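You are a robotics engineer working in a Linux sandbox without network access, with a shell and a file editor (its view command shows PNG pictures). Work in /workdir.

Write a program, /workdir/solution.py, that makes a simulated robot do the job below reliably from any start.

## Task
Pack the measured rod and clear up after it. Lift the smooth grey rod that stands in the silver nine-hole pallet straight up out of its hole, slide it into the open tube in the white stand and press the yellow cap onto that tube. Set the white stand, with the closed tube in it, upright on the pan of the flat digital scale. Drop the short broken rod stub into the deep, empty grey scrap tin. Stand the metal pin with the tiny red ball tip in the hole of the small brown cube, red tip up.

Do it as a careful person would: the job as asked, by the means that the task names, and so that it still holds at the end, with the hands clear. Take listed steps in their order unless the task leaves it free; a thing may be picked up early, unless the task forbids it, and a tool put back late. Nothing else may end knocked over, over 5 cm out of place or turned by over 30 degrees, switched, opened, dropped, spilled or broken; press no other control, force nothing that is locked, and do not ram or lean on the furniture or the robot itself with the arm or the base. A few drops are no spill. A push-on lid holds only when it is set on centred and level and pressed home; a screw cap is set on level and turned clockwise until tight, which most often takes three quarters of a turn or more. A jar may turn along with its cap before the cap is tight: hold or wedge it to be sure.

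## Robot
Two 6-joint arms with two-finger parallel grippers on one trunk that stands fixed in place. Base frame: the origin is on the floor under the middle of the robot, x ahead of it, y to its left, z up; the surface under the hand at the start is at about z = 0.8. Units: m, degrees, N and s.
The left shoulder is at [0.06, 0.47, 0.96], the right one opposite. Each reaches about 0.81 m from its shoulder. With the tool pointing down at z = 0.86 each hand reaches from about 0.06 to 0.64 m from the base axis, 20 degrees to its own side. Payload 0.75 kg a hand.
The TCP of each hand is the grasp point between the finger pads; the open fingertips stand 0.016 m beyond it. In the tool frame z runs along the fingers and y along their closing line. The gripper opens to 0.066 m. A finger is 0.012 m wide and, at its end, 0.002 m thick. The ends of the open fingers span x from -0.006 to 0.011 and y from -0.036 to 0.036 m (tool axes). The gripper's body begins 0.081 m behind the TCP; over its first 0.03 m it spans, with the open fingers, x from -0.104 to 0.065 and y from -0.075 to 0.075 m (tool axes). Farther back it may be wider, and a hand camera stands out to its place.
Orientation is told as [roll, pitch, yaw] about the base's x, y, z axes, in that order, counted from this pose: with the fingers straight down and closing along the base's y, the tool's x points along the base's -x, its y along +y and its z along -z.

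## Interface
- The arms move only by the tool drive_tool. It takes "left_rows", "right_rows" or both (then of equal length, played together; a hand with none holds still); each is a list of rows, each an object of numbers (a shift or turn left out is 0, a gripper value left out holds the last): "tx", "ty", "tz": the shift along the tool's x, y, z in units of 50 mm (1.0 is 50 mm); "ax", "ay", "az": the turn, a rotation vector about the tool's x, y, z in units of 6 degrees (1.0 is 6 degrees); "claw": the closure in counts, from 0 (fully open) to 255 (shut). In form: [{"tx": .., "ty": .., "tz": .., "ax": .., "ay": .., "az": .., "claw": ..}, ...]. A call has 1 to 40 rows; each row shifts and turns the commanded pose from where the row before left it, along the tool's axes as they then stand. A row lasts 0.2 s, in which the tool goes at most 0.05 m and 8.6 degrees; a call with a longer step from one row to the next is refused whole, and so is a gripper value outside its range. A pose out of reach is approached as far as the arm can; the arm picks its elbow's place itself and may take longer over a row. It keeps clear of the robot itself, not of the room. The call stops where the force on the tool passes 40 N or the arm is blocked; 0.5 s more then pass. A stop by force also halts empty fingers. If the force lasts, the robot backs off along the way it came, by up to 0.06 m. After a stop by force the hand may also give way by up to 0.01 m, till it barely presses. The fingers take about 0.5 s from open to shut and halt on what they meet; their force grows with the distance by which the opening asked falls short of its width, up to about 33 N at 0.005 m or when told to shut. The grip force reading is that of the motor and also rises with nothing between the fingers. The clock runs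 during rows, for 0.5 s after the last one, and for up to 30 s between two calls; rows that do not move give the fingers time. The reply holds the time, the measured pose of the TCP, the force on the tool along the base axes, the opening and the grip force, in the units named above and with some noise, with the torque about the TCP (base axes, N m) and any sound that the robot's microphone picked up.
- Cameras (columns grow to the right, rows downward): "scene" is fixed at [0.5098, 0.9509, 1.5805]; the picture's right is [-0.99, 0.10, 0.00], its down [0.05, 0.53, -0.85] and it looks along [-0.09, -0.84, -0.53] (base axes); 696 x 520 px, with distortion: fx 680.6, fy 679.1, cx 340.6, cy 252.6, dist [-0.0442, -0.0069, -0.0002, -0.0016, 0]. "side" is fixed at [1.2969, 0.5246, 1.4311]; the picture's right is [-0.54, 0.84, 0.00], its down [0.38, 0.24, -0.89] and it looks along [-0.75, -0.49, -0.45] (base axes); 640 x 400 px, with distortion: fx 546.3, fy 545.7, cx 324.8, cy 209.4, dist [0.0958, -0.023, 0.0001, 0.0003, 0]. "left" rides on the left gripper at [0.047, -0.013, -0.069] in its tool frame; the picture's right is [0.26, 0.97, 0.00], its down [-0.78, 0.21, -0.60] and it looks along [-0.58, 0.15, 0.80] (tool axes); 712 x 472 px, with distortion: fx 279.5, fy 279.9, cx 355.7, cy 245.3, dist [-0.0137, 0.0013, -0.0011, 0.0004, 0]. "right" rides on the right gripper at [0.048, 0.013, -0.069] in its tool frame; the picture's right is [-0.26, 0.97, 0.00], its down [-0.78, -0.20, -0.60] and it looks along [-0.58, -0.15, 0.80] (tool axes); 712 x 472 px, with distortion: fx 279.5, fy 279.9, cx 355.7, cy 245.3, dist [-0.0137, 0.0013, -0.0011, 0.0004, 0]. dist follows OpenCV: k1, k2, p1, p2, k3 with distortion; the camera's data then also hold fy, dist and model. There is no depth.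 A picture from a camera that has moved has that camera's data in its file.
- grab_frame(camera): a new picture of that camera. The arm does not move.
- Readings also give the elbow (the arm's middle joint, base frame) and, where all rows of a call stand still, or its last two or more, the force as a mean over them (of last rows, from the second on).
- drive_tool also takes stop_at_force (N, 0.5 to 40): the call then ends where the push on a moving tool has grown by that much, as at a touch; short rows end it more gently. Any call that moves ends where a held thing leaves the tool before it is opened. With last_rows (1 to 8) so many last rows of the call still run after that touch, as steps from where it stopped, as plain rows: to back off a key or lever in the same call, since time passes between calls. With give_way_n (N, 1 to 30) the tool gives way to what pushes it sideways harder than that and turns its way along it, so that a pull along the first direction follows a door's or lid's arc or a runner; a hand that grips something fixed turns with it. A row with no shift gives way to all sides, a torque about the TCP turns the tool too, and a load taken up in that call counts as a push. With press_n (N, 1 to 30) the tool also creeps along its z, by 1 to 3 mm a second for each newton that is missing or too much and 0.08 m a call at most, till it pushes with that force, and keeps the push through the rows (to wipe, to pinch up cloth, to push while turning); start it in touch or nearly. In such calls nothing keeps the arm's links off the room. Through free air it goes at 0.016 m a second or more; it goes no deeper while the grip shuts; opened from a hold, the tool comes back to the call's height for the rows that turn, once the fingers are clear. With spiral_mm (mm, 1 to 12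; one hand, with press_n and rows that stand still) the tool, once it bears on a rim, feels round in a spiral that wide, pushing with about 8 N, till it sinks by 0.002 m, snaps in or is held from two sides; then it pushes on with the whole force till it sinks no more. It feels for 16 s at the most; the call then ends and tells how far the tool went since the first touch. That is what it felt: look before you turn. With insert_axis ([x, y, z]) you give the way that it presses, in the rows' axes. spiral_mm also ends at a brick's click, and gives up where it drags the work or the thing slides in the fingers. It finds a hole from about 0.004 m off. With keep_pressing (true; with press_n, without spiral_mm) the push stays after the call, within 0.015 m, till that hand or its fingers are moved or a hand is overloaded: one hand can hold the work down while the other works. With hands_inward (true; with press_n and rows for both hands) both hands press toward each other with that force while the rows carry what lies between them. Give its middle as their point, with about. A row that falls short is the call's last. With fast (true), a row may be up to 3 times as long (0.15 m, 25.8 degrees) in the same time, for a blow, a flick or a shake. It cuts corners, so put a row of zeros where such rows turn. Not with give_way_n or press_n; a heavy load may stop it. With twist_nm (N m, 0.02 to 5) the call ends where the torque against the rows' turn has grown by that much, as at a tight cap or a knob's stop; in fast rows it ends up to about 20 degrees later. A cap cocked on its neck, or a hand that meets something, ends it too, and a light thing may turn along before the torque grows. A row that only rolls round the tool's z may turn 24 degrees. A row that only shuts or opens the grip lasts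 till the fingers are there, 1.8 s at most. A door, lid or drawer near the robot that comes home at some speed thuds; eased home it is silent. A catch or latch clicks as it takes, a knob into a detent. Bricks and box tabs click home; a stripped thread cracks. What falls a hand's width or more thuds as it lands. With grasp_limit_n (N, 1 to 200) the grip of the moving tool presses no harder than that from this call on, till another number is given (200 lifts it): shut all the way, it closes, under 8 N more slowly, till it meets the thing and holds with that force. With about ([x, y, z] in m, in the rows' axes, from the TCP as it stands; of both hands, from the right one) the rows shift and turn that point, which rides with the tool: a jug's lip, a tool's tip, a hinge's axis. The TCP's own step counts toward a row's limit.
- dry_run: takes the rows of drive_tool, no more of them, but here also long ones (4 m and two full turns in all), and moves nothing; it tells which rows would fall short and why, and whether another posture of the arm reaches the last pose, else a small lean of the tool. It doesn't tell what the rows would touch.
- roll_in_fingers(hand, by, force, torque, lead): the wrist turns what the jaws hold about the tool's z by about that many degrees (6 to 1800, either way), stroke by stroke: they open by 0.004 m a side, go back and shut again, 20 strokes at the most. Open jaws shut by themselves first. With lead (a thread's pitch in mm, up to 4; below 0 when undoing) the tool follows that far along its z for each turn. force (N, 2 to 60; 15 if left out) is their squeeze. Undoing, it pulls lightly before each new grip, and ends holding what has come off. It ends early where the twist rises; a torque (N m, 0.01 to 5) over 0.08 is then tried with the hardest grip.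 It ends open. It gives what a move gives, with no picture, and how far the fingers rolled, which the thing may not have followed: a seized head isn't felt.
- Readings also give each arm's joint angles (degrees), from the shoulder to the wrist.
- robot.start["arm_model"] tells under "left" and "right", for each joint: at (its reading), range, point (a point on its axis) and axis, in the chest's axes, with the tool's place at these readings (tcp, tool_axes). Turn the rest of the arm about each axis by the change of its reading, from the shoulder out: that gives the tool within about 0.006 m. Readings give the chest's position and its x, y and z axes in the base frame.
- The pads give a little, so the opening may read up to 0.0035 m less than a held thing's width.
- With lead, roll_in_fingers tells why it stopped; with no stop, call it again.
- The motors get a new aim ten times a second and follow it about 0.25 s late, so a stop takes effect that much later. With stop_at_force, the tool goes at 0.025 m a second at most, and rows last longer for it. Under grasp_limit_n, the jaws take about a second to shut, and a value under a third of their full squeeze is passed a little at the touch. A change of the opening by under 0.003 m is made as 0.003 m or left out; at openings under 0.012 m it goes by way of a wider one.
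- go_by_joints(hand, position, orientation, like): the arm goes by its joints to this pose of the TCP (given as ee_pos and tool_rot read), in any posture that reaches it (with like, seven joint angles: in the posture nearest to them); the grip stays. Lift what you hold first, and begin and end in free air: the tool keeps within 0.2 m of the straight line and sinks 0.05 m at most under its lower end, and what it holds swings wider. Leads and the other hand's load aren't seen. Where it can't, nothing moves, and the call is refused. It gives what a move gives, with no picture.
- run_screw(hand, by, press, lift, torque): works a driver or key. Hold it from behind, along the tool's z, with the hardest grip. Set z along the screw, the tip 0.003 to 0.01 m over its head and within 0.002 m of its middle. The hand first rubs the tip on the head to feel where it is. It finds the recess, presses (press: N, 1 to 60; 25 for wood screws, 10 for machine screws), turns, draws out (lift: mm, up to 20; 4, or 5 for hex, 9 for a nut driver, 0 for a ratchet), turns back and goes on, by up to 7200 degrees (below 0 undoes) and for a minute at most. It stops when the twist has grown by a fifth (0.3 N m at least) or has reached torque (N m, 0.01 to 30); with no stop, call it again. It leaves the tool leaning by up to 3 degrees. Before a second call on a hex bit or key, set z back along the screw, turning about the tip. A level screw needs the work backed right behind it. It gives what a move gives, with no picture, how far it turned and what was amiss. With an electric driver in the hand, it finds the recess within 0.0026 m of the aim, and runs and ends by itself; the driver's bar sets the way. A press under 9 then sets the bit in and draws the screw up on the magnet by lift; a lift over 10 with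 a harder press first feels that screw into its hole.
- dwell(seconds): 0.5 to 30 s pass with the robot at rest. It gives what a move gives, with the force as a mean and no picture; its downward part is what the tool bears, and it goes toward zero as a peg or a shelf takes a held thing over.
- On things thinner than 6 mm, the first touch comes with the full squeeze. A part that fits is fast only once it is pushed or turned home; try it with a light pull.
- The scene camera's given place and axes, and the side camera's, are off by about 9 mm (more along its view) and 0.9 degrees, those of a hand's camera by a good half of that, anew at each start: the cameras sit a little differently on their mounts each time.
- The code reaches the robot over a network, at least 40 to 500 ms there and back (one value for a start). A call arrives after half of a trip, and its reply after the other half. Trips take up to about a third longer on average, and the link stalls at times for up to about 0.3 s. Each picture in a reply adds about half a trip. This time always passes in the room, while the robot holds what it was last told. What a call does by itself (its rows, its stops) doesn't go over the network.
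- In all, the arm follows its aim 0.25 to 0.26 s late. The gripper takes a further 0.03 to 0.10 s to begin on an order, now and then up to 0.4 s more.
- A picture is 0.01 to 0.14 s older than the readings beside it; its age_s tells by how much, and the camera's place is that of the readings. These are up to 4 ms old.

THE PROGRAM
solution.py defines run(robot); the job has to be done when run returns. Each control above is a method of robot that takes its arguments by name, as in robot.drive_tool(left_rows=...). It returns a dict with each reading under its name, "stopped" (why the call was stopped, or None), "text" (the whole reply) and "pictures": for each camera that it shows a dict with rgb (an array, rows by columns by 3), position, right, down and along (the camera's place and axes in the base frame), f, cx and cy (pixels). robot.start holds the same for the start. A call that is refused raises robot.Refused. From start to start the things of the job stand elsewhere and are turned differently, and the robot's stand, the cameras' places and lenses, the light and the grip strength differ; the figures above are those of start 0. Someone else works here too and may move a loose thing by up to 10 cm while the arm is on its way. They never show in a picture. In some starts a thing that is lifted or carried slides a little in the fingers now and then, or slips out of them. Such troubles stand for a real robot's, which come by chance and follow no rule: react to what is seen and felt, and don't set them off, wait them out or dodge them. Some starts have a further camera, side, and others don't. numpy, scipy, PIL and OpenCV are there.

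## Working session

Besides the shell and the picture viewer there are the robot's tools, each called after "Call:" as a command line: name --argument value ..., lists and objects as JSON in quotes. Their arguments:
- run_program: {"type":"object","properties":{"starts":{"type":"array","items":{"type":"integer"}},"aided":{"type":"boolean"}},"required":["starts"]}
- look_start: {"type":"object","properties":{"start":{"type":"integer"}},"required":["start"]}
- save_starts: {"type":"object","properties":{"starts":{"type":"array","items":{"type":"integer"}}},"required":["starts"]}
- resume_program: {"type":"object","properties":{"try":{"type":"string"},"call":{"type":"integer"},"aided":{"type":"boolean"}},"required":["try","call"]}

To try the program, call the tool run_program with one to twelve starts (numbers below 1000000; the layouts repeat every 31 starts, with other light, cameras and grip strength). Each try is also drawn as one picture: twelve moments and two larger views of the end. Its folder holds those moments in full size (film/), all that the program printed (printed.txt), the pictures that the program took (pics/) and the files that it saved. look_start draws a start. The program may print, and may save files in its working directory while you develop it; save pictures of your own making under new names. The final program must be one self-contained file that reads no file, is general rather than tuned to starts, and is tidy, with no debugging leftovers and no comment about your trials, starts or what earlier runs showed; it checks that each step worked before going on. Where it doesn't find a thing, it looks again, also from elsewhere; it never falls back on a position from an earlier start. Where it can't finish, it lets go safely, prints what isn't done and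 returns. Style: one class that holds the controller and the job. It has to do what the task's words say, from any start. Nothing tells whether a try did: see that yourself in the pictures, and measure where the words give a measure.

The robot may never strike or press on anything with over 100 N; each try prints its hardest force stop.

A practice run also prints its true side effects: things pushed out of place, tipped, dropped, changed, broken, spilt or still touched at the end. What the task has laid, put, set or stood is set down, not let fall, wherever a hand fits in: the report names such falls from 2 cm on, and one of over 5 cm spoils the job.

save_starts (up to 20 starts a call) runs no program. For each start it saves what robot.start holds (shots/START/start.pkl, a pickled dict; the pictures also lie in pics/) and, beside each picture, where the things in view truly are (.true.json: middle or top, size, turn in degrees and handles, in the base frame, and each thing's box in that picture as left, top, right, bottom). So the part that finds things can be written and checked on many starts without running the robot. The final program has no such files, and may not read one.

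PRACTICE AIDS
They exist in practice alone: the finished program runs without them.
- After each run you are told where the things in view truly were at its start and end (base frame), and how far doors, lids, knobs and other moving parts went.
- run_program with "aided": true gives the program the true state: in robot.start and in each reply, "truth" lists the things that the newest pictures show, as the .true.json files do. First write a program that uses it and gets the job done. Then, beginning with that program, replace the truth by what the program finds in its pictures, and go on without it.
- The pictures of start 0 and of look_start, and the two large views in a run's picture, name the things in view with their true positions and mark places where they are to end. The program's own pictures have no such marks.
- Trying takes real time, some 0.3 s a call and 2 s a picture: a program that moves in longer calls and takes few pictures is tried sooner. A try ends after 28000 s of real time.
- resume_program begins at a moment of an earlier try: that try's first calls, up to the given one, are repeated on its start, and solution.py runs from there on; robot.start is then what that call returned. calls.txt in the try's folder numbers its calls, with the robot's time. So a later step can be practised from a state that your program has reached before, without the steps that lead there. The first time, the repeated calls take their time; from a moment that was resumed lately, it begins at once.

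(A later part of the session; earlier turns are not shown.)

```bash
cd /workdir; cat src/30_vision.py
```

```text
# ---------------------------------------------------------------- pictures

GAMMA = 2.2
LINEAR = np.linspace(0, 1, 256, dtype=np.float32) ** GAMMA
MATCH = 0.6
FIT_SLACK = np.diag(spread(0.4, 0.4, 0.3, 0.3) ** 2)


def soft(rgb):
    return cv2.GaussianBlur(rgb.astype(np.float32), (0, 0), 1.1)


def slope_right(rgb):
    return cv2.Sobel(soft(rgb), cv2.CV_32F, 1, 0, scale=1 / 8)


def slope_down(rgb):
    return cv2.Sobel(soft(rgb), cv2.CV_32F, 0, 1, scale=1 / 8)


def linear_light(rgb):
    return cv2.GaussianBlur(cv2.LUT(rgb, LINEAR), (0, 0), 0.6)


def develop(shot):
    """A picture with its grain and its lens."""
    rgb = np.ascontiguousarray(shot["rgb"], np.uint8)
    return Record(rgb=rgb, grain=1.5 + 3 * np.median(np.abs(slope_right(rgb))), size=np.array(rgb.shape[1::-1]),
                  focal=np.array([shot["f"], shot["fy"]]), centre=np.array([shot["cx"], shot["cy"]]),
                  distortion=shot["dist"][:4])


def project(picture, points):
    """The pixels of points given in the camera's axes."""
    x, y = np.moveaxis(points[..., :2] / np.maximum(points[..., 2:], 1), -1, 0)
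    k1, k2, p1, p2 = picture.distortion
    square = np.minimum(x * x + y * y, 4)
    gain = 1 + square * (k1 + k2 * square) + 2 * (square < 4) * (p1 * y + p2 * x)
    return np.stack([x * gain + p2 * square, y * gain + p1 * square], -1) * picture.focal + picture.centre


def sample(picture, layer, pixels):
    """A layer (a filter) of a picture at a table of pixels; only the part around them is worked out."""
    flat = np.clip(pixels.reshape(-1, 2), 0, picture.size - 1).astype(np.float32)
    left, top, width, height = cv2.boundingRect(flat)
    corner = np.maximum([left - 6, top - 6], 0)
    part = layer(picture.rgb[corner[1]:top + height + 7, corner[0]:left + width + 7])
    return cv2.remap(part, (flat - corner.astype(np.float32)).reshape(pixels.shape), None, cv2.INTER_LINEAR)


def crosses(planes, rays):
    """Which of the rays from the origin pass through a convex body."""
    rates = planes[:, :3] @ rays.T + 1e-9
    reach = planes[:, 3:] / rates
    return np.where(rates < 0, reach, 0).max(0, initial=0) < np.where(rates > 0, reach, 1).min(0, initial=1)


def in_sight(picture, points, blockers):
    """Which points lie in the picture and behind no blocker: a convex body, with its mouth if it is hollow."""
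    pixels = project(picture, points)
    seen = (points[:, 2] > 20) & (pixels > 4).all(1) & (pixels < picture.size - 5).all(1)
    for body, *mouths in blockers:
        rays = points[seen] - 2 * unit(points[seen])
        seen[seen] = np.any([~crosses(body, rays)] + [crosses(mouth, rays) for mouth in mouths], axis=0)
    return seen


def outline(thing, view, spacing):
    """Marks on a thing's outlines, spacing (an angle) apart, for its pose view in the camera's axes.

    A mark is a row of point, tangent (both in the thing's axes), tint and group.
    """
    marks = [np.zeros((0, 10))]
    for part in thing.parts:
        seen = carry(view, part.points)
        ahead = seen[:, 2] > 10
        if ahead.mean() < 0.4:
            continue
        if part.planes is not None:
            flat = (1000 * seen[ahead, :2] / seen[ahead, 2:]).astype(np.float32)
            ring = part.points[ahead][cv2.convexHull(flat, returnPoints=False)[:, 0]]
        elif -part.facing * view[:3, 2] @ seen[0] * np.ptp(part.points[:, 0]) > 0.7 * spacing * length(seen[0]) ** 2:
            ring = part.points[::-part.facing]
        else:
            continue
        ring = np.vstack([ring, ring[:1]])
        run = np.r_[0, np.cumsum(length(np.diff(unit(carry(view, ring)), axis=0)))]
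        count = int(np.clip(run[-1] / spacing, 12, 200))
        stops = (np.arange(count) + 0.5) * run[-1] / count
        points = np.stack([np.interp(stops, run, column) for column in ring.T], 1)
        tangents = unit(np.diff(ring, axis=0)[np.searchsorted(run, stops) - 1])
        rows = np.c_[points, tangents, np.tile([*part.tint, part.group], (count, 1))]
        if part is thing.parts[0] and thing.width < 30:
            rows[np.abs(tangents[:, 2]) < 0.7, 9] = 2
        near = ((invert(view)[:2, 3] - points[:, :2]) * points[:, :2]).sum(1) > 0
        marks.append(rows[near if part.rim else points[:, 2] >= part.above])
    return np.vstack(marks)


def worth(marks):
    """Weights for marks, such that small groups are not drowned by large ones."""
    groups = marks[:, 9].astype(int)
    weights = 1 / np.sqrt(np.bincount(groups)[groups])
    return weights / weights.sum()


def lay(picture, marks, view):
    """The marks' pixels, their outward normals, and how far a step of the thing moves them along these."""
    points = carry(view, marks[:, :3])
    pixels = project(picture, points)
    along = unit(project(picture, carry(view, marks[:, :3] + 0.01 * marks[:, 3:6])) - pixels)
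    normals = along[:, ::-1] * [1, -1]
    across = normals * picture.focal / points[:, 2:]
    pull = np.c_[across, -(across * points[:, :2]).sum(1) / points[:, 2]] @ view[:3, :3]
    return pixels, normals, np.c_[pull, np.cross(marks[:, :3], pull)]


def contrast(marks, falls):
    """The strength of each mark's kind of edge, from the colours' outward falls (mark, place, colour)."""
    tints = marks[:, None, 6:9]
    return np.where(tints.any(2), (falls * tints).sum(2), np.sqrt((falls ** 2).mean(2)))


def gradients(picture, marks, pixels, normals):
    """The strength of each mark's kind of edge at pixels (mark, place), across the outline and along it."""
    right, down = (sample(picture, slope, pixels) for slope in (slope_right, slope_down))
    x, y = normals.astype(np.float32).T[:, :, None, None]
    return contrast(marks, -right * x - down * y).clip(0), np.abs(contrast(marks, right * y - down * x))


def scan(picture, marks, believed, doubt):
    """Try a grid of poses along the ways in which doubt moves the marks most, and give the best one."""
    marks = marks[::1 + len(marks) // 100]
    pixels, normals, _ = lay(picture, marks, believed)
    ways = np.linalg.cholesky(doubt).T
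    moves = 100 * np.array([project(picture, carry(believed @ from_step(way / 100), marks[:, :3])) - pixels
                            for way in ways])
    mixes, sizes, _ = np.linalg.svd(moves.reshape(6, -1) / np.sqrt(len(marks)), full_matrices=False)
    counts = np.minimum((sizes[:3] * [2, 2, 1]).astype(int), [28, 28, 3])
    ticks = [3 * np.arange(-count, count + 1) / max(count, 1) for count in counts]
    trials = grid(*ticks) @ mixes[:, :3].T
    across, along = gradients(picture, marks, pixels[:, None] + trials @ moves.transpose(1, 0, 2), normals)
    score = worth(marks) @ (across ** 2 / (across ** 2 + 4 * along ** 2 + picture.grain ** 2))
    return believed @ from_step(trials[np.argmax(score * (1 - length(trials) ** 2 / 80))] @ ways)


def edges(picture, marks, pixels, normals, reach):
    """For each mark: how far out its edge lies, how clear it is (0 to 1), and how much brighter inside."""
    ticks = np.arange(-np.ceil(reach) - 1, np.ceil(reach) + 1.1, 0.5)
    lines = pixels[:, None] + ticks[:, None] * normals[:, None]
    beside = (normals[:, ::-1] * [1, -1])[:, None]
    light = sum(sample(picture, linear_light, lines + side * beside) for side in (-1, 0, 1)) / 3
    to_grey = 255 / GAMMA * (light.mean((1, 2), keepdims=True) + 1e-3) ** (1 / GAMMA - 1)
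    strength = contrast(marks, (light[:, :-2] - light[:, 2:]) * to_grey)
    inner, middle, outer = strength[:, :-2], strength[:, 1:-1], strength[:, 2:]
    peaks = (middle >= inner) & (middle > outer) & (middle > picture.grain)
    best = (peaks * np.sqrt(np.abs(middle)) * np.exp(-0.8 * (ticks[2:-2] / reach) ** 2)).argmax(1)
    at = np.arange(len(marks)), best
    found = peaks.any(1)
    offsets = ticks[best + 2] + (inner[at] - outer[at]) / np.minimum(inner[at] - 2 * middle[at] + outer[at], -1e-6) / 4
    within, without = light[:, :-4][at].mean(1), light[:, 4:][at].mean(1)
    return found * offsets, found * np.clip(middle[at] / 15, 0, 1), (within - without) / (within + without + 1e-3)


def fit_outline(picture, thing, marks, view, believed, doubt):
    """Move a thing from the pose view until its marks lie on edges; doubt is the covariance of believed.

    Gives the pose, what the edges alone tell of it (weight and pull), and the share of marks matched.
    A seventh unknown takes up the glare that makes bright things look larger.
    """
    prior = np.zeros((7, 7))
    prior[:6, :6], prior[6, 6] = np.linalg.inv(doubt), 1 / 0.4 ** 2
    slopes = lay(picture, marks, view)[2]
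    widest = np.sqrt(((slopes @ doubt) * slopes).sum(1).max())
    trust = min(1, 25 / len(marks)) / thing.blur ** 2
    for reach in np.r_[np.geomspace(np.clip(widest, 3, 7), 2, 4), 2]:
        pixels, normals, slopes = lay(picture, marks, view)
        offsets, clear, glare = edges(picture, marks, pixels, normals, reach)
        slopes = np.c_[slopes, glare]
        back = np.r_[to_step(invert(view) @ believed), 0]
        step = np.zeros(7)
        for width in (0.6, 0.4, 0.3, 0.3):
            weighted = slopes.T * trust * clear / (1 + ((offsets - slopes @ step) / (width * reach)) ** 2)
            weight, pull = weighted @ slopes, weighted @ offsets
            step = np.linalg.solve(weight + prior, pull + prior @ back)
        last, view = view, view @ from_step(step[:6])
    across, along = gradients(picture, marks, (pixels + offsets[:, None] * normals)[:, None], normals)
    near = np.abs(offsets - slopes @ step) < 0.8 + thing.slack * length(slopes[:, :3])
    groups = marks[:, 9].astype(int)
    counts = np.bincount(groups)
    shares = np.bincount(groups, near & (clear > 0) & (across > 1.5 * along)[:, 0]) / np.maximum(counts, 1)
    leak = weight[:6, 6] / (weight[6, 6] + prior[6, 6])
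    surprise = back @ prior @ back
    return Record(view=last, weight=weight[:6, :6] - np.outer(leak, weight[6, :6]), pull=pull[:6] - leak * pull[6],
                  match=np.average(shares, weights=np.minimum(counts, 12)) * (surprise < 40), surprise=surprise)


def edge_map(picture, points, tint):
    """Edges at a grid of points (camera's axes), as complex numbers that hold twice their direction."""
    colours = sample(picture, soft, project(picture, points))
    if tint.min() < 0 < tint.max():
        colours = (colours @ tint)[..., None]
    along_x, along_y = np.gradient(colours, axis=(0, 1))
    slopes = along_x + 1j * along_y
    return (slopes ** 2).mean(2) / ((np.abs(slopes) ** 2).mean(2) + picture.grain ** 2)


def best_places(field, cell, marks, yaws, count):
    """Where marks seen from above fit an edge map best: rows of score, cell indices and yaw."""
    size = [fft.next_fast_len(side) for side in field.shape]
    spectrum = fft.fft2(field.astype(np.complex64), size)
    points, normals = (marks[:, 0] + 1j * marks[:, 1]) / cell, marks[:, 4] - 1j * marks[:, 3]
    best, best_yaw = np.zeros(size, np.float32), np.zeros(size)
    for yaw in yaws:
        turned = points * np.exp(1j * yaw)
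        template = np.zeros(size, np.complex64)
        np.add.at(template, (np.rint(turned.real).astype(int), np.rint(turned.imag).astype(int)),
                  worth(marks) * (normals * np.exp(1j * yaw)) ** 2)
        score = fft.ifft2(spectrum * fft.fft2(template).conj()).real
        best_yaw[score > best] = yaw
        best = np.maximum(best, score)
    rows, columns = np.nonzero((best == cv2.dilate(best, np.ones((9, 9)))) & (best > 0.05))
    places = np.c_[best[rows, columns], rows, columns, best_yaw[rows, columns]]
    return places[np.argsort(-places[:, 0])[:count]]


def streaks(picture):
    """The straight edges of a picture, each as the rays to its two ends in the camera's axes."""
    lines = cv2.createLineSegmentDetector().detect(cv2.cvtColor(picture.rgb, cv2.COLOR_RGB2GRAY))[0]
    ends = np.reshape([] if lines is None else lines, (-1, 2, 2))
    ends = ends[length(ends[:, 1] - ends[:, 0]) > 35]
    rays = np.tile(UP, (len(ends), 2, 1))
    for _ in range(4):
        rays[..., :2] += (ends - project(picture, rays)) / picture.focal
    return rays


def meet(eye, rays, other_eye, other_rays):
    """Pair the streaks of two pictures; gives the ends of those lines in space that both may show."""
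    def cast(origin, ways, onto, spans):
        normals = np.cross(spans[:, 0], spans[:, 1])
        depths = (normals @ (onto - origin)) / (ways @ normals.T + 1e-9)
        return origin + depths.transpose(0, 2, 1)[..., None] * ways[:, None]

    ours, theirs = cast(eye, rays, other_eye, other_rays), cast(other_eye, other_rays, eye, rays).swapaxes(0, 1)
    sizes = [length(ends[..., 1, :] - ends[..., 0, :]) for ends in (ours, theirs)]
    return ours[length(ours.mean(2) - theirs.mean(2)) + np.abs(sizes[0] - sizes[1]) / 2 < 25]
```

```bash
cd /workdir; cat src/40_model.py
```

```text
# ---------------------------------------------------------------- the job

OPEN = 66.0
# The right arm's base fixes where the model's bench lies and how it is turned.
BASE_DOUBT = {"right": spread(0.1, 4, 0.5, 0.01), "left": spread(8, 4, 0.5, 1)}
JOINT_DOUBT = np.array([0.01, 0.6, 0.6, 3, 2, 2.5]) * DEG
PLAY = spread(0.3, 0.3, 0.07, 0.07)
# A joint sags past its command by SAG. It sticks until it is wound up by STICK, and creeps in over CREEP seconds.
SAG = np.array([0.0, 0.6, 0.0, 0.0, 0.15, 0.0]) * DEG
STICK = np.array([0.16, 1.05, 0.36, 0.18, 0.2, 0.18]) * DEG
NOTICE = np.array([0.06, 0.15, 0.1, 0.2, 0.1, 0.2]) * DEG
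CREEP = np.array([12.0, 40.0, 8.0, 10.0, 8.0, 10.0])
CRUISE = 180.0
SIGHT_LINE = unit(np.array([0.0, -0.45, 1.0]))
WORK_AREA = np.array([[200, -580], [760, 420]])
PAD, TOES = np.array([1.0, 0.0, 4.0]), np.array([[-4.0, 0.0, 16.0], [8.5, 0.0, 16.0]])
ATTEMPTS = 10
# Where each thing is to go, and how wide the fingers open for it.
TARGETS = {"rod": "tube", "cap": "tube", "stand": "scale", "stub": "tin", "pin": "cube"}
OPENINGS = {"rod": 34.0, "cap": 48.0, "stand": 60.0, "stub": 30.0, "pin": 26.0}
# The heights over its foot at which a round thing can be gripped, the best one first, and the hand's best lean to it.
HOLDS = {
    "rod": Record(heights=(84, 92, 72, 50, 28, 12), lean=30),
    "cap": Record(heights=(18, 13), lean=22),
    "stub": Record(heights=(18, 12)),
    "pin": Record(heights=(44, 54, 63, 30, 12), lean=45),
}
# What a thing sits in or on when it is in its place, and the height of its foot there.
SEATS = {"tube": ("stand", 0.0), "rod": ("tube", TUBE_FLOOR), "cap": ("tube", CAP_HOME), "pin": ("cube", CUBE_FLOOR)}
# A thing enters its seat tipped by some degrees, so that one edge catches first, and about along the camera's line of
# sight, on which its place is known least. Its foot's route is in (mm past the middle, mm over the rim, tip).
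ROUTES = {
    "rod": [(-8, 22, 0), (-3.6, 10, 0), (1.3, -4, 0), (1, -11, 0)],
    "cap": [(-1, 25, -16), (-1.5, 12, -16), (-4.5, 6, -16), (-2.5, 1, -16), (1.5, -0.8, -16), (2.5, -1.5, -9),
            (4, -3.3, -9), (4.5, -4.2, 0), (5, -5.5, 0)],
    "pin": [(-15, 21, 19), (-7.5, 10, 19), (-3, 3.5, 19), (1.7, -1.5, 19), (2.7, -3.2, 0), (2.2, -11, 0)],
}
SURVEY = [(460, -330), (460, -450), (330, -330), (460, -200), (340, -100), (580, -130), (560, 30), (400, 100)]
UPRIGHT, LYING, UPSIDE_DOWN = turn(), turn(y=np.pi / 2), turn(y=np.pi)
# The ways in which the small things may rest, each with the height of what they rest on.
RESTS = {
    "rod": [(LYING, floor) for floor in (0.0, SCALE_TOP, PALLET_TOP)] + [(UPRIGHT, 0.0), (UPRIGHT, PALLET_TOP)],
    "pin": [(LYING, floor) for floor in (PALLET_TOP, 0.0, SCALE_TOP)] + [(UPRIGHT, 0.0)],
    "cap": [(rest, floor) for floor in (0.0, SCALE_TOP, STAND_TOP) for rest in (UPRIGHT, LYING, UPSIDE_DOWN)],
    "stub": [(rest, floor) for floor in (0.0, TIN_FLOOR, SCALE_TOP) for rest in (UPRIGHT, LYING)],
    "stand": [(UPRIGHT, floor) for floor in (0.0, SCALE_TOP)],
    "tube": [],
}


class Packer:
    """The controller and the job."""

    def __init__(self, robot):
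        self.robot = robot
        self.reply = robot.start
        self.links = {hand: read_links(robot.start, hand) for hand in HANDS}
        self.command = {hand: read_pose(robot.start, hand) for hand in HANDS}
        self.windup = {hand: np.zeros(6) for hand in HANDS}
        self.searches = dict.fromkeys(SHAPES, 0)
        self.presses, self.snapped = 0, False
        self.album, self.homes = [], {}
        self.nodes = {}
        self.covariance = np.zeros((0, 0))
        for hand in HANDS:
            shoulder = shift(*self.links[hand][0])
            mount = invert(self.command[hand]) @ read_camera(robot.start["pictures"][hand])
            self.add_node(hand + " base", None, shoulder, BASE_DOUBT[hand])
            self.add_node(hand + " arm", hand + " base", invert(shoulder), JOINT_DOUBT)
            self.nodes[hand + " arm"].joints = self.joints(hand)
            self.add_node(hand, hand + " arm", np.eye(4), PLAY)
            self.add_node(hand + " camera", hand, mount, spread(3.5, 5, 0.5, 0.5))
        self.add_node("scene camera", None, read_camera(robot.start["pictures"]["scene"]), spread(12, 20, 1.2, 1.2))
        for name in SHAPES:
            self.add_node(name, None, shift(*WORK_AREA.mean(0)), np.zeros(6))
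        self.lenses = {hand: self.label(develop(robot.start["pictures"][hand]), hand) for hand in HANDS}

    # ------------------------------------------------------------ the model

    def add_node(self, name, parent, pose, deviations):
        span = slice(len(self.covariance), len(self.covariance) + 6)
        self.nodes[name] = Record(parent=parent, pose=pose, span=span, known=False, joints=None, offsets=np.zeros(6))
        self.covariance = np.pad(self.covariance, (0, 6))
        self.covariance[span, span] = np.diag(deviations ** 2)

    def chain(self, name):
        """A node's pose over the bench, and the step that each unknown of the model gives it."""
        if name is None:
            return np.eye(4), np.zeros((6, len(self.covariance)))
        node = self.nodes[name]
        pose, steps = self.chain(node.parent)
        pose = pose @ node.pose
        steps[:, node.span] = adjoint(pose)
        if node.joints is not None:
            tool, by_joint = forward(self.links[name.split()[0]], node.joints + node.offsets)
            steps[:, node.span] @= by_joint
            pose = pose @ tool
        return pose, steps

    def relative(self, origin, name):
        """The same for a node as seen from another one, with the steps in its own axes."""
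        (base, base_steps), (pose, steps) = self.chain(origin), self.chain(name)
        return invert(base) @ pose, adjoint(invert(pose)) @ (steps - base_steps)

    def pose(self, name, origin=None):
        return invert(self.chain(origin)[0]) @ self.chain(name)[0]

    def top(self, name):
        return carry(self.pose(name), UP * SHAPES[name].top)

    def middle(self, name):
        return carry(self.pose(name), UP * SHAPES[name].top * (0.5 if tilt(self.pose(name)) > 0.3 else 1))

    def lineage(self, name):
        """A thing, after the things that carry it."""
        return self.lineage(self.nodes[name].parent) + [name] if name in SHAPES else []

    def known(self):
        return [name for name in SHAPES if all(self.nodes[each].known for each in self.lineage(name))]

    def riders(self, name):
        """The known things that move with a node."""
        direct = [other for other in self.known() if self.nodes[other].parent == name]
        return direct + [rider for other in direct for rider in self.riders(other)]

    def put(self, name, parent, pose, deviations):
        """Begin anew with a thing, at a pose in its parent's axes."""
        node = self.nodes[name]
        node.parent, node.pose, node.known = parent, pose, True
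        self.covariance[node.span] = self.covariance[:, node.span] = 0
        self.loosen(name, deviations)

    def seat(self, name):
        """Take a thing to be in its seat."""
        parent, height = SEATS[name]
        self.put(name, parent, shift(z=height), spread(0.7, 3 if name == "cap" else 0.3, 0.7, 1))

    def others(self, name):
        """The known things that don't move with a node."""
        return [other for other in self.known() if other != name and other not in self.riders(name)]

    def loosen(self, name, deviations, about=None):
        """Allow for a thing having moved, in the axes of the pose about (else upright ones at its foot)."""
        pose, span = self.pose(name), self.nodes[name].span
        steps = adjoint(invert(pose) @ (shift(*pose[:3, 3]) if about is None else about)) * deviations
        self.covariance[span, span] += steps @ steps.T

    def attach(self, name, parent):
        """From now on a thing moves with another node."""
        node = self.nodes[name]
        change = np.eye(len(self.covariance))
        node.pose, change[node.span] = self.relative(parent, name)
        node.parent = parent
        self.covariance = change @ self.covariance @ change.T

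    def assume(self, postures):
        """Set the arms' readings. What was learnt about an arm's play fades as its posture changes."""
        for hand, joints in postures.items():
            arm, play = self.nodes[hand + " arm"], self.nodes[hand]
            kept = np.exp(-length(joints - arm.joints) / (20 * DEG))
            arm.joints = joints
            play.pose = from_step(kept * to_step(play.pose))
            self.covariance[play.span] *= kept
            self.covariance[:, play.span] *= kept
            self.covariance[play.span, play.span] += (1 - kept ** 2) * np.diag(PLAY ** 2)

    def correct(self, origin, name, fit):
        """Take in a measurement of a thing's pose as seen from another node (an iterated Kalman step)."""
        taken = np.zeros(len(self.covariance))
        for _ in range(3):
            view, steps = self.relative(origin, name)
            shared = self.covariance @ steps.T
            gain = shared @ np.linalg.inv(np.eye(6) + fit.weight @ steps @ shared)
            change = gain @ (fit.pull + fit.weight @ (to_step(invert(view) @ fit.view) + steps @ taken)) - taken
            taken += change
            for node in self.nodes.values():
                if node.joints is None:
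                    node.pose = node.pose @ from_step(change[node.span])
                else:
                    node.offsets = node.offsets + change[node.span]
        self.covariance = self.covariance - gain @ fit.weight @ shared.T
        self.covariance = (self.covariance + self.covariance.T) / 2

    def snapshot(self):
        return copy.deepcopy((self.nodes, self.covariance))

    def restore(self, snapshot):
        self.nodes, self.covariance = copy.deepcopy(snapshot)

    # ------------------------------------------------------------ seeing

    def blockers(self, picture, name, bench):
        """The bodies that may hide a thing, as planes in the axes of a camera that sees the bench at a pose."""
        bodies = [(bench @ self.pose(other), [part, *SHAPES[other].mouths], 0.7)
                  for other in self.known() if other != name for part in SHAPES[other].solids]
        if picture.source in HANDS:
            gap = picture.gap + 12 * (self.nodes[name].parent == picture.source)
            bodies += [(invert(self.nodes[picture.camera].pose), [part], 1.5) for part in fingers(gap)]
        else:
            bodies += [(bench @ self.pose(hand), [part], 5) for hand in HANDS for part in fingers(self.gap(hand)) + PALM]
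        return [[carry_planes(pose, part.planes + [0, 0, 0, margin]) for part in parts] for pose, parts, margin in bodies]

    def appearance(self, name, pose):
        """The shape that a thing shows at a pose."""
        if name in FALLEN and abs(pose[2, 2]) < 0.7 and self.nodes[name].parent is None:
            if self.support(carry(pose, UP * SHAPES[name].top / 2)) == 0:
                return FALLEN[name]
            if name == "stub":
                return SCRAPPED
        return SHAPES[name]

    def marks_in_sight(self, picture, name, view):
        """The marks of a thing that a picture shows if it has the pose view, and their share."""
        marks = outline(self.appearance(name, self.pose(name)), view, 3 / picture.focal[0])
        seen = in_sight(picture, carry(view, marks[:, :3]), self.blockers(picture, name, view @ invert(self.pose(name))))
        return marks[seen], worth(marks) @ seen if seen.sum() >= 12 else 0.0

    def observe(self, picture, name):
        """Correct the model by where a picture shows a thing. Gives the fit, or None if it can't be seen."""
        self.assume(picture.joints)
        believed, steps = self.relative(picture.camera, name)
        doubt = steps @ self.covariance @ steps.T
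        doubt += FIT_SLACK + 0.003 * np.diag(np.diag(doubt))
        marks, shown = self.marks_in_sight(picture, name, believed)
        if shown < 0.25:
            return None
        view = scan(picture, marks, believed, doubt)
        marks, shown = self.marks_in_sight(picture, name, view)
        if shown < 0.25:
            return None
        fit = fit_outline(picture, self.appearance(name, self.pose(name)), marks, view, believed, doubt)
        fit.shown = shown
        if fit.match >= MATCH:
            self.correct(picture.camera, name, fit)
        return fit

    def unsettle(self, name, extent):
        """Allow for a thing having slid in the fingers, or having been pushed where it stands."""
        parent = self.nodes[name].parent
        if parent in HANDS:
            self.loosen(name, np.array([1, 0.1, 1, 0.1 * DEG, 5 * DEG, 0.1 * DEG]) * extent, self.pose(parent) @ shift(*PAD))
            self.loosen(name, spread(0, 5, 0, 0) * extent, self.pose(name))
        elif parent is None:
            self.loosen(name, spread(7 * extent, 0.2, 0.1, 5 * extent))
        else:
            self.loosen(name, spread(0.6, 0.5, 2, 0))

    def track(self, picture, name):
        """Observe a thing, and take it as shifted only if the picture clearly says so."""
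        before = self.snapshot()
        still = self.observe(picture, name)
        if still is None:
            return None
        unmoved = self.snapshot()
        for extent in (1, 2.5) if still.match < MATCH else (1,):
            self.restore(before)
            self.unsettle(name, extent)
            moved = self.observe(picture, name)
            if moved and moved.match >= max(MATCH + 0.1 * (extent > 1), still.match + (0.1 if still.surprise < 8 else -0.05)):
                return moved
        self.restore(unmoved)
        return still

    def label(self, picture, source):
        """Note on a picture where it was taken from."""
        picture.source, picture.camera, picture.joints = source, source + " camera", {}
        picture.eye = self.pose(picture.camera)[:3, 3]
        if source in HANDS:
            picture.joints, picture.gap = {source: self.joints(source)}, self.gap(source)
        return picture

    def photograph(self, source):
        return self.label(develop(self.robot.grab_frame(camera=source)["pictures"][source]), source)

    def look(self, hand, *watched):
        """Take a picture and follow every known thing in it; the watched ones may have been shifted."""
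        picture = self.photograph(hand)
        watched = dict.fromkeys(each for name in watched for each in self.lineage(name) if each in self.known())
        fits = {name: self.observe(picture, name) for name in self.known() if name not in watched}
        fits.update({name: self.track(picture, name) for name in watched})
        picture.fits = {name: fit for name, fit in fits.items() if fit}
        picture.seen = {name for name, fit in picture.fits.items() if fit.match >= MATCH}
        return picture

    def bench_map(self, pictures, name, level, cell):
        """The pictures' edges, laid over one another on a level above the bench."""
        ticks = [np.arange(low, high, cell) for low, high in WORK_AREA.T]
        cells = grid(*ticks, level).reshape(len(ticks[0]), -1, 3)
        total, weights = 0, 0
        for picture in pictures:
            self.assume(picture.joints)
            camera = self.pose(picture.camera)
            points = carry(invert(camera), cells)
            coarse = points[2::4, 2::4]
            seen = in_sight(picture, coarse.reshape(-1, 3), self.blockers(picture, name, invert(camera)))
            steepness = (camera[2, 3] - level) / length(coarse)
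            weight = cv2.resize(seen.reshape(steepness.shape) * (steepness > 0.45) * steepness ** 2, cells.shape[1::-1])
            total = total + weight * edge_map(picture, points, SHAPES[name].parts[0].tint)
            weights = weights + weight
        return total / (weights + 0.3)

    def support(self, point):
        """The height of the surface under a point."""
        floors = {"pallet": PALLET_TOP, "stand": STAND_TOP, "scale": SCALE_TOP, "tin": TIN_FLOOR}
        tops = [floor for name, floor in floors.items() if self.nodes[name].known
                and outside(SHAPES[name].solids[0].planes, carry(invert(self.pose(name)), [[*point[:2], 14]]))[0] < 0]
        return max(tops, default=0.0)

    def overlaps(self, name, pose):
        """Whether a thing at a pose would lie inside another one."""
        core = carry(pose, np.linspace(0.2, 0.8, 7)[:, None] * UP * SHAPES[name].top)
        return any(outside(SHAPES[other].solids[0].planes, carry(invert(self.pose(other)), core)).min() < 0
                   for other in self.others(name) if not SHAPES[other].mouths)

    def guesses(self, pictures, name, rest, floor):
        """Poses at which a thing may rest on a level: rest turns it onto the side that is down."""
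        thing, rest = SHAPES[name], resting(name, rest, floor)
        level = floor + (thing.width / 2 if lies(rest) else thing.top)
        cell = 2.5 if thing.width > 30 else 1.5
        marks = outline(self.appearance(name, rest), turn(x=np.pi) @ shift(z=-5000) @ rest, cell / 5000)
        marks[:, :3], marks[:, 3:6] = carry(rest, marks[:, :3]), marks[:, 3:6] @ rest[:3, :3].T
        yaws = np.arange(0, (360 if lies(rest) else thing.period) * DEG + 1e-6, 3 * cell / length(marks[:, :2]).max())
        poses = []
        for _, row, column, yaw in best_places(self.bench_map(pictures, name, level, cell), cell, marks, yaws, 60):
            place = WORK_AREA[0] + cell * np.array([row, column])
            pose = shift(*place) @ turn(z=yaw) @ rest
            if self.support(place) == floor and not self.overlaps(name, pose):
                poses.append(pose)
        return poses[:4]

    def slants(self, pictures, name, around):
        """Poses near a point at which a slender thing may lean on others: where many streaks of the pictures meet."""
        views = []
        for picture in pictures[:7]:
            self.assume(picture.joints)
            camera = self.pose(picture.camera)
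            views.append((camera[:3, 3], streaks(picture) @ camera[:3, :3].T))
        ends = np.vstack([np.zeros((0, 2, 3))] + [meet(*one, *other) for one, other in itertools.permutations(views, 2)])
        middles, spans, size = ends.mean(1), ends[:, 1] - ends[:, 0], SHAPES[name].top
        apt = (length(middles - around) < 200) & (np.abs(length(spans) / size - 0.8) < 0.25) & (np.abs(ends[..., 2].min(1) - 35) < 40)
        for other in self.others(name):
            apt &= outside(SHAPES[other].solids[0].planes, carry(invert(self.pose(other)), middles)) > 3
        middles, axes, poses = middles[apt], unit(spans[apt]), []
        alike = (length(np.cross(middles[:, None] - middles, axes)) < 7) & (np.abs(axes @ axes.T) > 0.997)
        while alike.any() and len(poses) < 16:
            best = alike.sum(0).argmax()
            group = alike[:, best].copy()
            alike[group] = alike[:, group] = False
            axis = unit(np.sign(axes[group] @ axes[best]) @ axes[group])
            for x, y, z in (axis, -axis):
                poses.append(shift(*middles[group].mean(0)) @ turn(z=np.arctan2(y, x)) @ turn(y=np.arccos(z)) @ shift(z=-size / 2))
        return poses

    def options(self, pictures, name, rests):
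        """Where a thing may be, as lists of (parent, pose, deviations); the usual places come first."""
        snug = spread(0.6, 0.3, 0.6, 1)
        if name == "rod" and "pallet" in self.known():
            yield [("pallet", shift(x, y, PALLET_HOLE_FLOOR), snug) for x, y in PALLET_HOLES]
        across = 25 if len(pictures) == 1 else 4
        for rest, floor in rests:
            yield [(None, pose, spread(across, 0.2, 0.1, 4)) for pose in self.guesses(pictures, name, rest, floor)]
        parent, height = SEATS.get(name, (None, 0))
        if parent in self.known():
            yield [(parent, shift(z=level), snug) for level in [height] + [TUBE_TOP] * (name == "cap")]

    def evidence(self, pictures, name):
        """How well pictures bear out a thing's place; below zero, they speak against it."""
        return sum(fit.shown * (fit.match - 0.5) for picture in pictures if (fit := self.observe(picture, name)))

    def is_scenery(self, name):
        """Whether the survey already showed what is now taken for a thing, when the thing itself was elsewhere."""
        return length(self.middle(name) - self.homes[name]) > 20 and self.evidence(self.album, name) > 0

    def find(self, pictures, name, rests=None):
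        """Search pictures for a thing, and adopt the place that they bear out best."""
        self.attach(name, None)
        self.nodes[name].known = False
        before = best = self.snapshot()
        most = 0.0
        for options in self.options(pictures, name, rests or RESTS.get(name, [(UPRIGHT, 0.0)])):
            for option in options:
                self.put(name, *option)
                evidence, found = self.evidence(pictures, name) - 0.3, self.snapshot()
                if evidence > most and not (name in self.homes and self.is_scenery(name)):
                    most, best = evidence, found
                self.restore(before)
            if most > 0.2 * len(pictures) * (name in self.homes):
                break
        self.restore(best)
        self.assume({hand: self.joints(hand) for hand in HANDS})
        return most > 0
```

```bash
cd /workdir; cat src/50_move.py
```

```text
    # ------------------------------------------------------------ moving

    def joints(self, hand):
        return backward(self.links[hand], read_pose(self.reply, hand))

    def gap(self, hand):
        return 1000 * self.reply[hand + "_finger_gap"]

    def joints_for(self, hand, pose, least_bend=20 * DEG):
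        """The readings at which a hand truly has a pose."""
        arm = self.nodes[hand + " arm"]
        as_read = invert(self.nodes[hand + " base"].pose @ arm.pose) @ pose @ invert(self.nodes[hand].pose)
        return backward(self.links[hand], as_read, least_bend) - arm.offsets

    def aim_at(self, hand, pose):
        """Note a new command, and how it winds up the joints."""
        change = backward(self.links[hand], pose) - backward(self.links[hand], self.command[hand])
        self.windup[hand] = np.clip(self.windup[hand] + change, -STICK, STICK)
        self.command[hand] = pose

    def drive(self, hand, aims, gap=None, **options):
        """Command a hand through poses, as the robot reads them; gap also sets the fingers."""
        poses = [self.command[hand]]
        for aim in aims:
            origin = poses[-1]
            step = to_step(invert(origin) @ aim)
            count = 1 + int(max(length(step[:3]) / 48, length(step[3:]) / (8.3 * DEG)))
            poses += [origin @ from_step(step * (index + 1) / count) for index in range(count)]
        poses = poses[1:] + poses[-1:]
        for begin in range(0, len(poses), 40):
            rows = []
            for pose in poses[begin:begin + 40]:
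                row = to_step(invert(self.command[hand]) @ pose) / np.repeat([50, 6 * DEG], 3)
                rows.append(dict(zip(("tx", "ty", "tz", "ax", "ay", "az"), row.tolist())))
                self.aim_at(hand, pose)
            if gap is not None:
                rows[len(rows) // 3]["claw"] = round(255 * (1 - min(gap, OPEN) / OPEN))
            began = self.reply["t"]
            self.reply = self.robot.drive_tool(**{hand + "_rows": rows}, **options)
            self.windup[hand] *= np.exp(-np.clip(self.reply["t"] - began - 0.2 * (len(rows) - 2), 0.5, 3) / CREEP)
            self.assume({hand: self.joints(hand)})
            self.snapped |= "snap" in self.reply.get("heard", "")
            if self.reply["stopped"]:
                self.command[hand], self.windup[hand] = read_pose(self.reply, hand), SAG.copy()
                break
        for name in self.riders(hand)[:1]:
            if self.gap(hand) < SHAPES[name].width - 5:
                self.attach(name, None)
                self.nodes[name].known = False
                self.drive(hand, [], OPENINGS[name])
                raise RuntimeError(f"the {name} slipped out of the fingers")
        return not self.reply["stopped"]

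    def follow(self, hand, path, gap=None, afresh=False):
        """Drive through joint readings, leading each joint by what its friction holds back."""
        last, windup = self.joints(hand), self.windup[hand]
        lead = -SAG if afresh else backward(self.links[hand], self.command[hand]) - last - windup
        aims = []
        for joints in path:
            eagerness = np.minimum(np.abs(joints - last) / NOTICE, 1)
            windup = windup + (np.sign(joints - last) * STICK - windup) * eagerness
            aims.append(forward(self.links[hand], joints + lead + windup)[0])
            last = joints
        return self.drive(hand, aims, gap)

    def line(self, start, end, stride):
        """Poses along the straight way between two others."""
        step = to_step(invert(start) @ end)
        count = int(np.ceil(max(length(step[:3]) / stride, length(step[3:]) / (5 * DEG)) - 1e-6))
        return [start @ from_step(step * (index + 1) / count) for index in range(count)]

    def glide(self, hand, goal, gap=None, stride=12):
        return self.follow(hand, [self.joints_for(hand, pose) for pose in self.line(self.pose(hand), goal, stride)], gap)

    def miss(self, hand, goal, point):
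        """The way from a point of the hand to where the pose goal would put it."""
        return carry(goal, point) - carry(self.pose(hand), point)

    def steer(self, hand, goal, point=PAD, within=1.2):
        """Correct the hand until the readings show it at a pose nearby."""
        for _ in range(8):
            step = to_step(invert(self.pose(hand)) @ goal)
            if length(self.miss(hand, goal, point) * [1, 1, 0.5]) < within and length(step[3:]) < 1.2 * DEG:
                return True
            if not self.glide(hand, self.pose(hand) @ from_step(step * (1 if length(step[:3]) > 4 else 0.8))):
                break
        return False

    def nudge(self, hand, move):
        """Shift the command without turning it, in short rows, which the arm follows most evenly."""
        shares = np.linspace(0, 1, 2 + int(length(move) / 2))[1:]
        return self.drive(hand, [shift(*share * move) @ self.command[hand] for share in shares])

    def slide(self, hand, goal, way, stride, point=PAD, give=20.0, within=0.5):
        """Move a point of the hand along a line to its goal, a stride at a time.

        Ends there, or where the command has gone on by give while the hand stays. Gives the distance left.
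        """
        left = least = self.miss(hand, goal, point) @ way
        owed, begun = 0.0, False
        while left > within and owed < give:
            ahead = np.clip(0.8 * left, 0.8, stride)
            if begun:
                moved = self.nudge(hand, ahead * way + 0.55 * (self.miss(hand, goal, point) - left * way))
            else:
                moved = begun = self.glide(hand, shift(*min(ahead, 4) * way) @ self.pose(hand))
            left = self.miss(hand, goal, point) @ way
            least, owed = (left, 0.0) if left < least - 0.5 * max(ahead, owed) else (least, owed + ahead)
            if not moved or "snap" in self.reply.get("heard", ""):
                break
        return left

    def rise(self, hand, height):
        return self.slide(hand, shift(z=height + 2) @ self.pose(hand), UP, 7, give=30, within=2) < 4

    def relax(self, hand):
        """Take the push off whatever the hand bears on."""
        self.drive(hand, [forward(self.links[hand], self.joints(hand) - SAG)[0]])
        self.windup[hand] = np.zeros(6)

    def relief(self, hand):
        """A map, in cm, of the heights that a hand and its load have to keep."""
        heights = np.full((120, 200), 45.0 if self.riders(hand) else CRUISE)
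        points = self.skin(self.others(hand))
        np.maximum.at(heights, tuple((points[:, :2] // 10 + [20, 100]).astype(int).T), points[:, 2] + 25)
        heights = cv2.dilate(heights, cv2.getStructuringElement(cv2.MORPH_ELLIPSE, (9, 9)))
        return lambda places: heights[tuple((places[:, :2] // 10 + [20, 100]).astype(int).T)]

    def travel(self, hand, goal, gap=None):
        """Go to a pose by way of a level at which the hand and its load pass over everything."""
        palm = [(x, y, -81) for x in np.linspace(-104, 65, 5) for y in np.linspace(-75, 75, 5)]
        bulk = np.vstack([body.points for body in fingers(OPEN) + PALM] + [palm, self.skin(self.riders(hand), hand)])
        start, arm, relief = self.pose(hand), self.nodes[hand + " arm"], self.relief(hand)
        here, there = self.joints_for(hand, start), self.joints_for(hand, goal)
        count = 2 + int(max(np.abs(there - here).max() / (6 * DEG), length((goal - start)[:3, 3]) / 35))
        poses = [self.pose(hand + " base") @ arm.pose @ forward(self.links[hand], joints + arm.offsets)[0]
                 for joints in np.linspace(here, there, count)]
        if "stand" in self.riders(hand):
            # The stand is kept upright all the way.
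            poses = [pose @ turn(*np.cross(up, pose[2, :3])) for pose, up in zip(poses, np.linspace(start, goal, count)[:, 2, :3])]
        level = max(pose[2, 3] + (relief(points := carry(pose, bulk)) - points[:, 2]).max() for pose in poses)
        poses = [shift(z=max(0, level - pose[2, 3])) @ pose for pose in poses]
        bend = min(42 * DEG, here[2] - 12 * DEG, there[2] - 12 * DEG)
        path = self.line(start, poses[0], 25) + poses + poses[-1:] + self.line(poses[-1], goal, 22)
        return self.follow(hand, paced([here] + [self.joints_for(hand, pose, bend) for pose in path]), gap, afresh=True)

    def park(self, hand):
        side = np.sign(self.links[hand][0, 1])
        rest = shift(290, 430 * side, 270) @ pointing(0, 0)
        for _ in range(3):
            if length((rest - self.pose(hand))[:3, 3]) > 40:
                self.travel(hand, rest)

    def go(self, hand, goal, gap=None):
        """Travel to a pose, with the other hand out of the way."""
        self.park(HANDS[1 - HANDS.index(hand)])
        require(any(self.travel(hand, goal, gap) for _ in range(6)), f"the {hand} arm was stopped on its way")

    # ------------------------------------------------------------ choosing poses

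    def skin(self, names, origin=None):
        """Points on the surfaces of things."""
        return np.vstack([np.zeros((0, 3))] + [carry(self.pose(name, origin), SHAPES[name].skin) for name in names])

    def crowding(self, pose, gap, obstacles):
        """A cost that grows as a hand comes near the bench, the walls or points of other things."""
        near = carry(invert(pose), obstacles)
        near = near[(np.abs(near[:, :2]) < [130, 100]).all(1) & (near[:, 2] < 40)]
        cost = 0.0
        for bodies, margin in ((fingers(gap), 3), (PALM, 6)):
            corners = carry(pose, np.vstack([body.points for body in bodies]))
            room = min([outside(body.planes, near).min(initial=99) for body in bodies]
                       + [2 * corners[:, 2].min(), 590 - np.abs(corners[:, 1]).max(), corners[:, 0].min() - 175])
            cost += 4 * np.exp((margin - room) / (1.5 * margin)) if room > margin else np.inf
        return cost

    def viewpoints(self, hand, point, distance):
        """Poses, with their costs, from which a hand's camera sees a point clear of the fingers."""
        mount = self.pose(hand + " camera", hand)
        back = shift(*-carry(mount, distance * SIGHT_LINE))
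        obstacles, load, relief = self.skin(self.others(hand)), self.skin(self.riders(hand), hand), self.relief(hand)
        views = []
        for heading in np.arange(-180, 180, 30) * DEG:
            for lean in np.array([-25, -10, 5, 20, 40]) * DEG:
                pose = shift(*point) @ pointing(heading, lean) @ back
                cost = strain(self.joints_for(hand, pose)) + 2 * lean ** 2
                if cost < 5 and (relief(points := carry(pose, load)) < points[:, 2]).all():
                    views.append((cost + self.crowding(shift(z=-25) @ pose, OPEN + 30, obstacles), pose))
        return [view for view in views if view[0] < 5]

    # ------------------------------------------------------------ searching

    def lookers(self):
        """The hands whose cameras may go and look; while one carries a thing, the other stays out of its way."""
        return [hand for hand in HANDS if self.riders(hand)] or HANDS

    def look_from(self, hand, pose, *watched):
        self.go(hand, pose, None if self.riders(hand) else OPEN)
        return self.look(hand, *watched)

    def look_at(self, point, distance, earlier=(), watched=(), hands=None):
        """A list with a picture of a point from another side than the earlier ones; empty if none can be taken."""
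        views = []
        for hand in hands or self.lookers():
            for cost, pose in self.viewpoints(hand, point, distance):
                camera = pose @ self.nodes[hand + " camera"].pose
                cost += sum(4 * np.exp(-length(camera[:3, 3] - old.eye) / 70) for old in earlier)
                cost -= sum(6 * self.marks_in_sight(self.lenses[hand], name, invert(camera) @ self.pose(name))[1]
                            for name in watched)
                views.append((cost + length((pose - self.pose(hand))[:3, 3]) / 400, hand, pose))
        return [self.look_from(*min(views, key=first)[1:], *watched)] if views else []

    def confirm(self, name):
        """Whether a thing is seen, from up to three sides, about where the model has it."""
        pictures = []
        for distance in (210, 240, 290):
            pictures += self.look_at(self.middle(name), distance, pictures, [name])
            if pictures and name in pictures[-1].seen:
                return True
        return False

    def sweep(self, name):
        """Yields pictures, each of which uncovers the most of the places that a thing may have got to."""
        cells = np.array([[*place, self.support(place) + 5] for place in grid(*map(np.arange, *WORK_AREA, (20, 20)))])
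        odds = np.exp(-length(cells[:, :2] - self.middle(name)[:2]) / 80)
        views = []
        for hand, place in itertools.product(self.lookers(), grid(*map(np.linspace, *WORK_AREA, (5, 8)), 0)):
            for cost, pose in self.viewpoints(hand, place, 290 - 50 * self.searches[name]):
                lens, bench = self.lenses[hand], invert(pose @ self.nodes[hand + " camera"].pose)
                points = carry(bench, cells)
                gain = in_sight(lens, points, self.blockers(lens, name, bench)) * np.minimum(330 / length(points), 1) ** 5
                views.append(Record(hand=hand, pose=pose, gain=gain, liking=np.exp(-0.05 * cost)))
        while views:
            view = max(views, key=lambda each: each.liking * each.gain @ odds)
            odds *= 1 - 0.7 * view.gain
            views = [other for other in views if length((other.pose - view.pose)[:3, 3]) > 70]
            yield self.look_from(view.hand, view.pose)

    def search(self, name):
        """Look for a thing around the place where it last was, and on all over the bench; check a find from close by."""
        require(self.searches[name] < 2, f"the {name} was not found")
        sweep, pictures = self.sweep(name), []
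        for count in (4, 3, 4, 5, 0):
            self.nodes[name].known = False
            pictures += itertools.islice(sweep, count)
            if self.find(pictures, name):
                close = []
                for distance in (190, 220, 250):
                    close += self.look_at(self.middle(name), distance, close, [name])
                    if sum(picture.fits[name].match - 0.5 for picture in close if name in picture.fits) > 0.52:
                        return
                pictures += close
        self.nodes[name].known = False
        self.searches[name] += 1
        raise RuntimeError(f"the {name} was not found")

    def need(self, *names):
        """Search for those of the things, and of the ones that carry them, whose places aren't known."""
        for name in names:
            for each in self.lineage(name):
                if not self.nodes[each].known:
                    self.search(each)

    def relocate(self, name):
        """Look for a thing that a picture failed to show: where it should be, with its carrier, and on its own."""
        carrier = self.lineage(name)[0]
        if self.confirm(name):
            return
        if carrier != name and not self.confirm(carrier):
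            self.search(carrier)
            if self.confirm(name):
                return
        self.search(name)

    def shows(self, picture, name):
        """Whether a picture bears out a thing's place; a weak match needs its carrier not to be missing."""
        carrier = self.lineage(name)[0]
        return name in picture.seen and (picture.fits[name].match > 0.75 or carrier in picture.seen or carrier not in picture.fits)

    def approach(self, hand, name, pose, gap=None):
        """Go to a pose (a function of the model) near a thing, and make sure that the thing is still there."""
        self.go(hand, pose(), gap)
        if not self.shows(self.look(hand, name, *self.riders(hand)[:1]), name):
            before = self.top(name)
            self.relocate(name)
            require(length(self.top(name) - before) < 15, f"the {name} has been moved")
            self.go(hand, pose(), gap)

    def watch(self, hand, name):
        """Look again at a thing that a hand is close to, and at what the hand holds."""
        held = self.riders(hand)[:1]
        fits = self.look(hand, name, *held).fits
        for each in [name] + held:
            matches = [fits[part].match for part in self.lineage(each) if part in fits]
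            require(max(matches, default=1) > 0.4, f"the {each} is not where it was")

    def novelty(self, hand, pose, name):
        """How much a picture of a thing from a pose would tell about the arm."""
        arm = self.nodes[hand + " arm"]
        present, arm.joints = arm.joints, self.joints_for(hand, pose)
        steps = self.relative(hand + " camera", name)[1] / spread(0.4, 0.6, 0.2, 0.1)[:, None]
        arm.joints = present
        return np.linalg.slogdet(np.eye(6) + steps @ self.covariance @ steps.T)[1]

    def calibrate(self, hand, names, distances):
        """Look at things from the postures that tell most about the arm's and the camera's errors."""
        pictures = []
        for distance in distances:
            views = [(self.novelty(hand, pose, name) - 0.5 * cost, pose) for name in names if self.nodes[name].known
                     for cost, pose in self.viewpoints(hand, self.top(name), distance)]
            if views:
                self.go(hand, max(views, key=first)[1], OPEN)
                pictures.append(self.look(hand))
        return pictures

    def survey(self):
        """Find the pallet, calibrate the right arm on it, find the other things and calibrate the left arm."""
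        pictures = []
        for place in SURVEY:
            new = self.look_at([*place, 0], 340, hands=["right"])
            pictures += new
            if new and "pallet" not in self.known() and self.find(new, "pallet"):
                pictures += self.calibrate("right", ["pallet"], (260, 260, 240))
        self.need("pallet")
        for name in SHAPES:
            if name not in self.known():
                self.find(pictures, name)
        pictures += self.calibrate("right", ["pallet", "stand", "cube"], (190, 190, 170))
        self.need("scale")
        pictures += self.look_at(self.top("scale"), 330, hands=["left"])
        self.album = pictures + self.calibrate("left", ["scale", "tin"], (280, 240, 200))
        self.homes = {name: self.middle(name) for name in self.known()}
```

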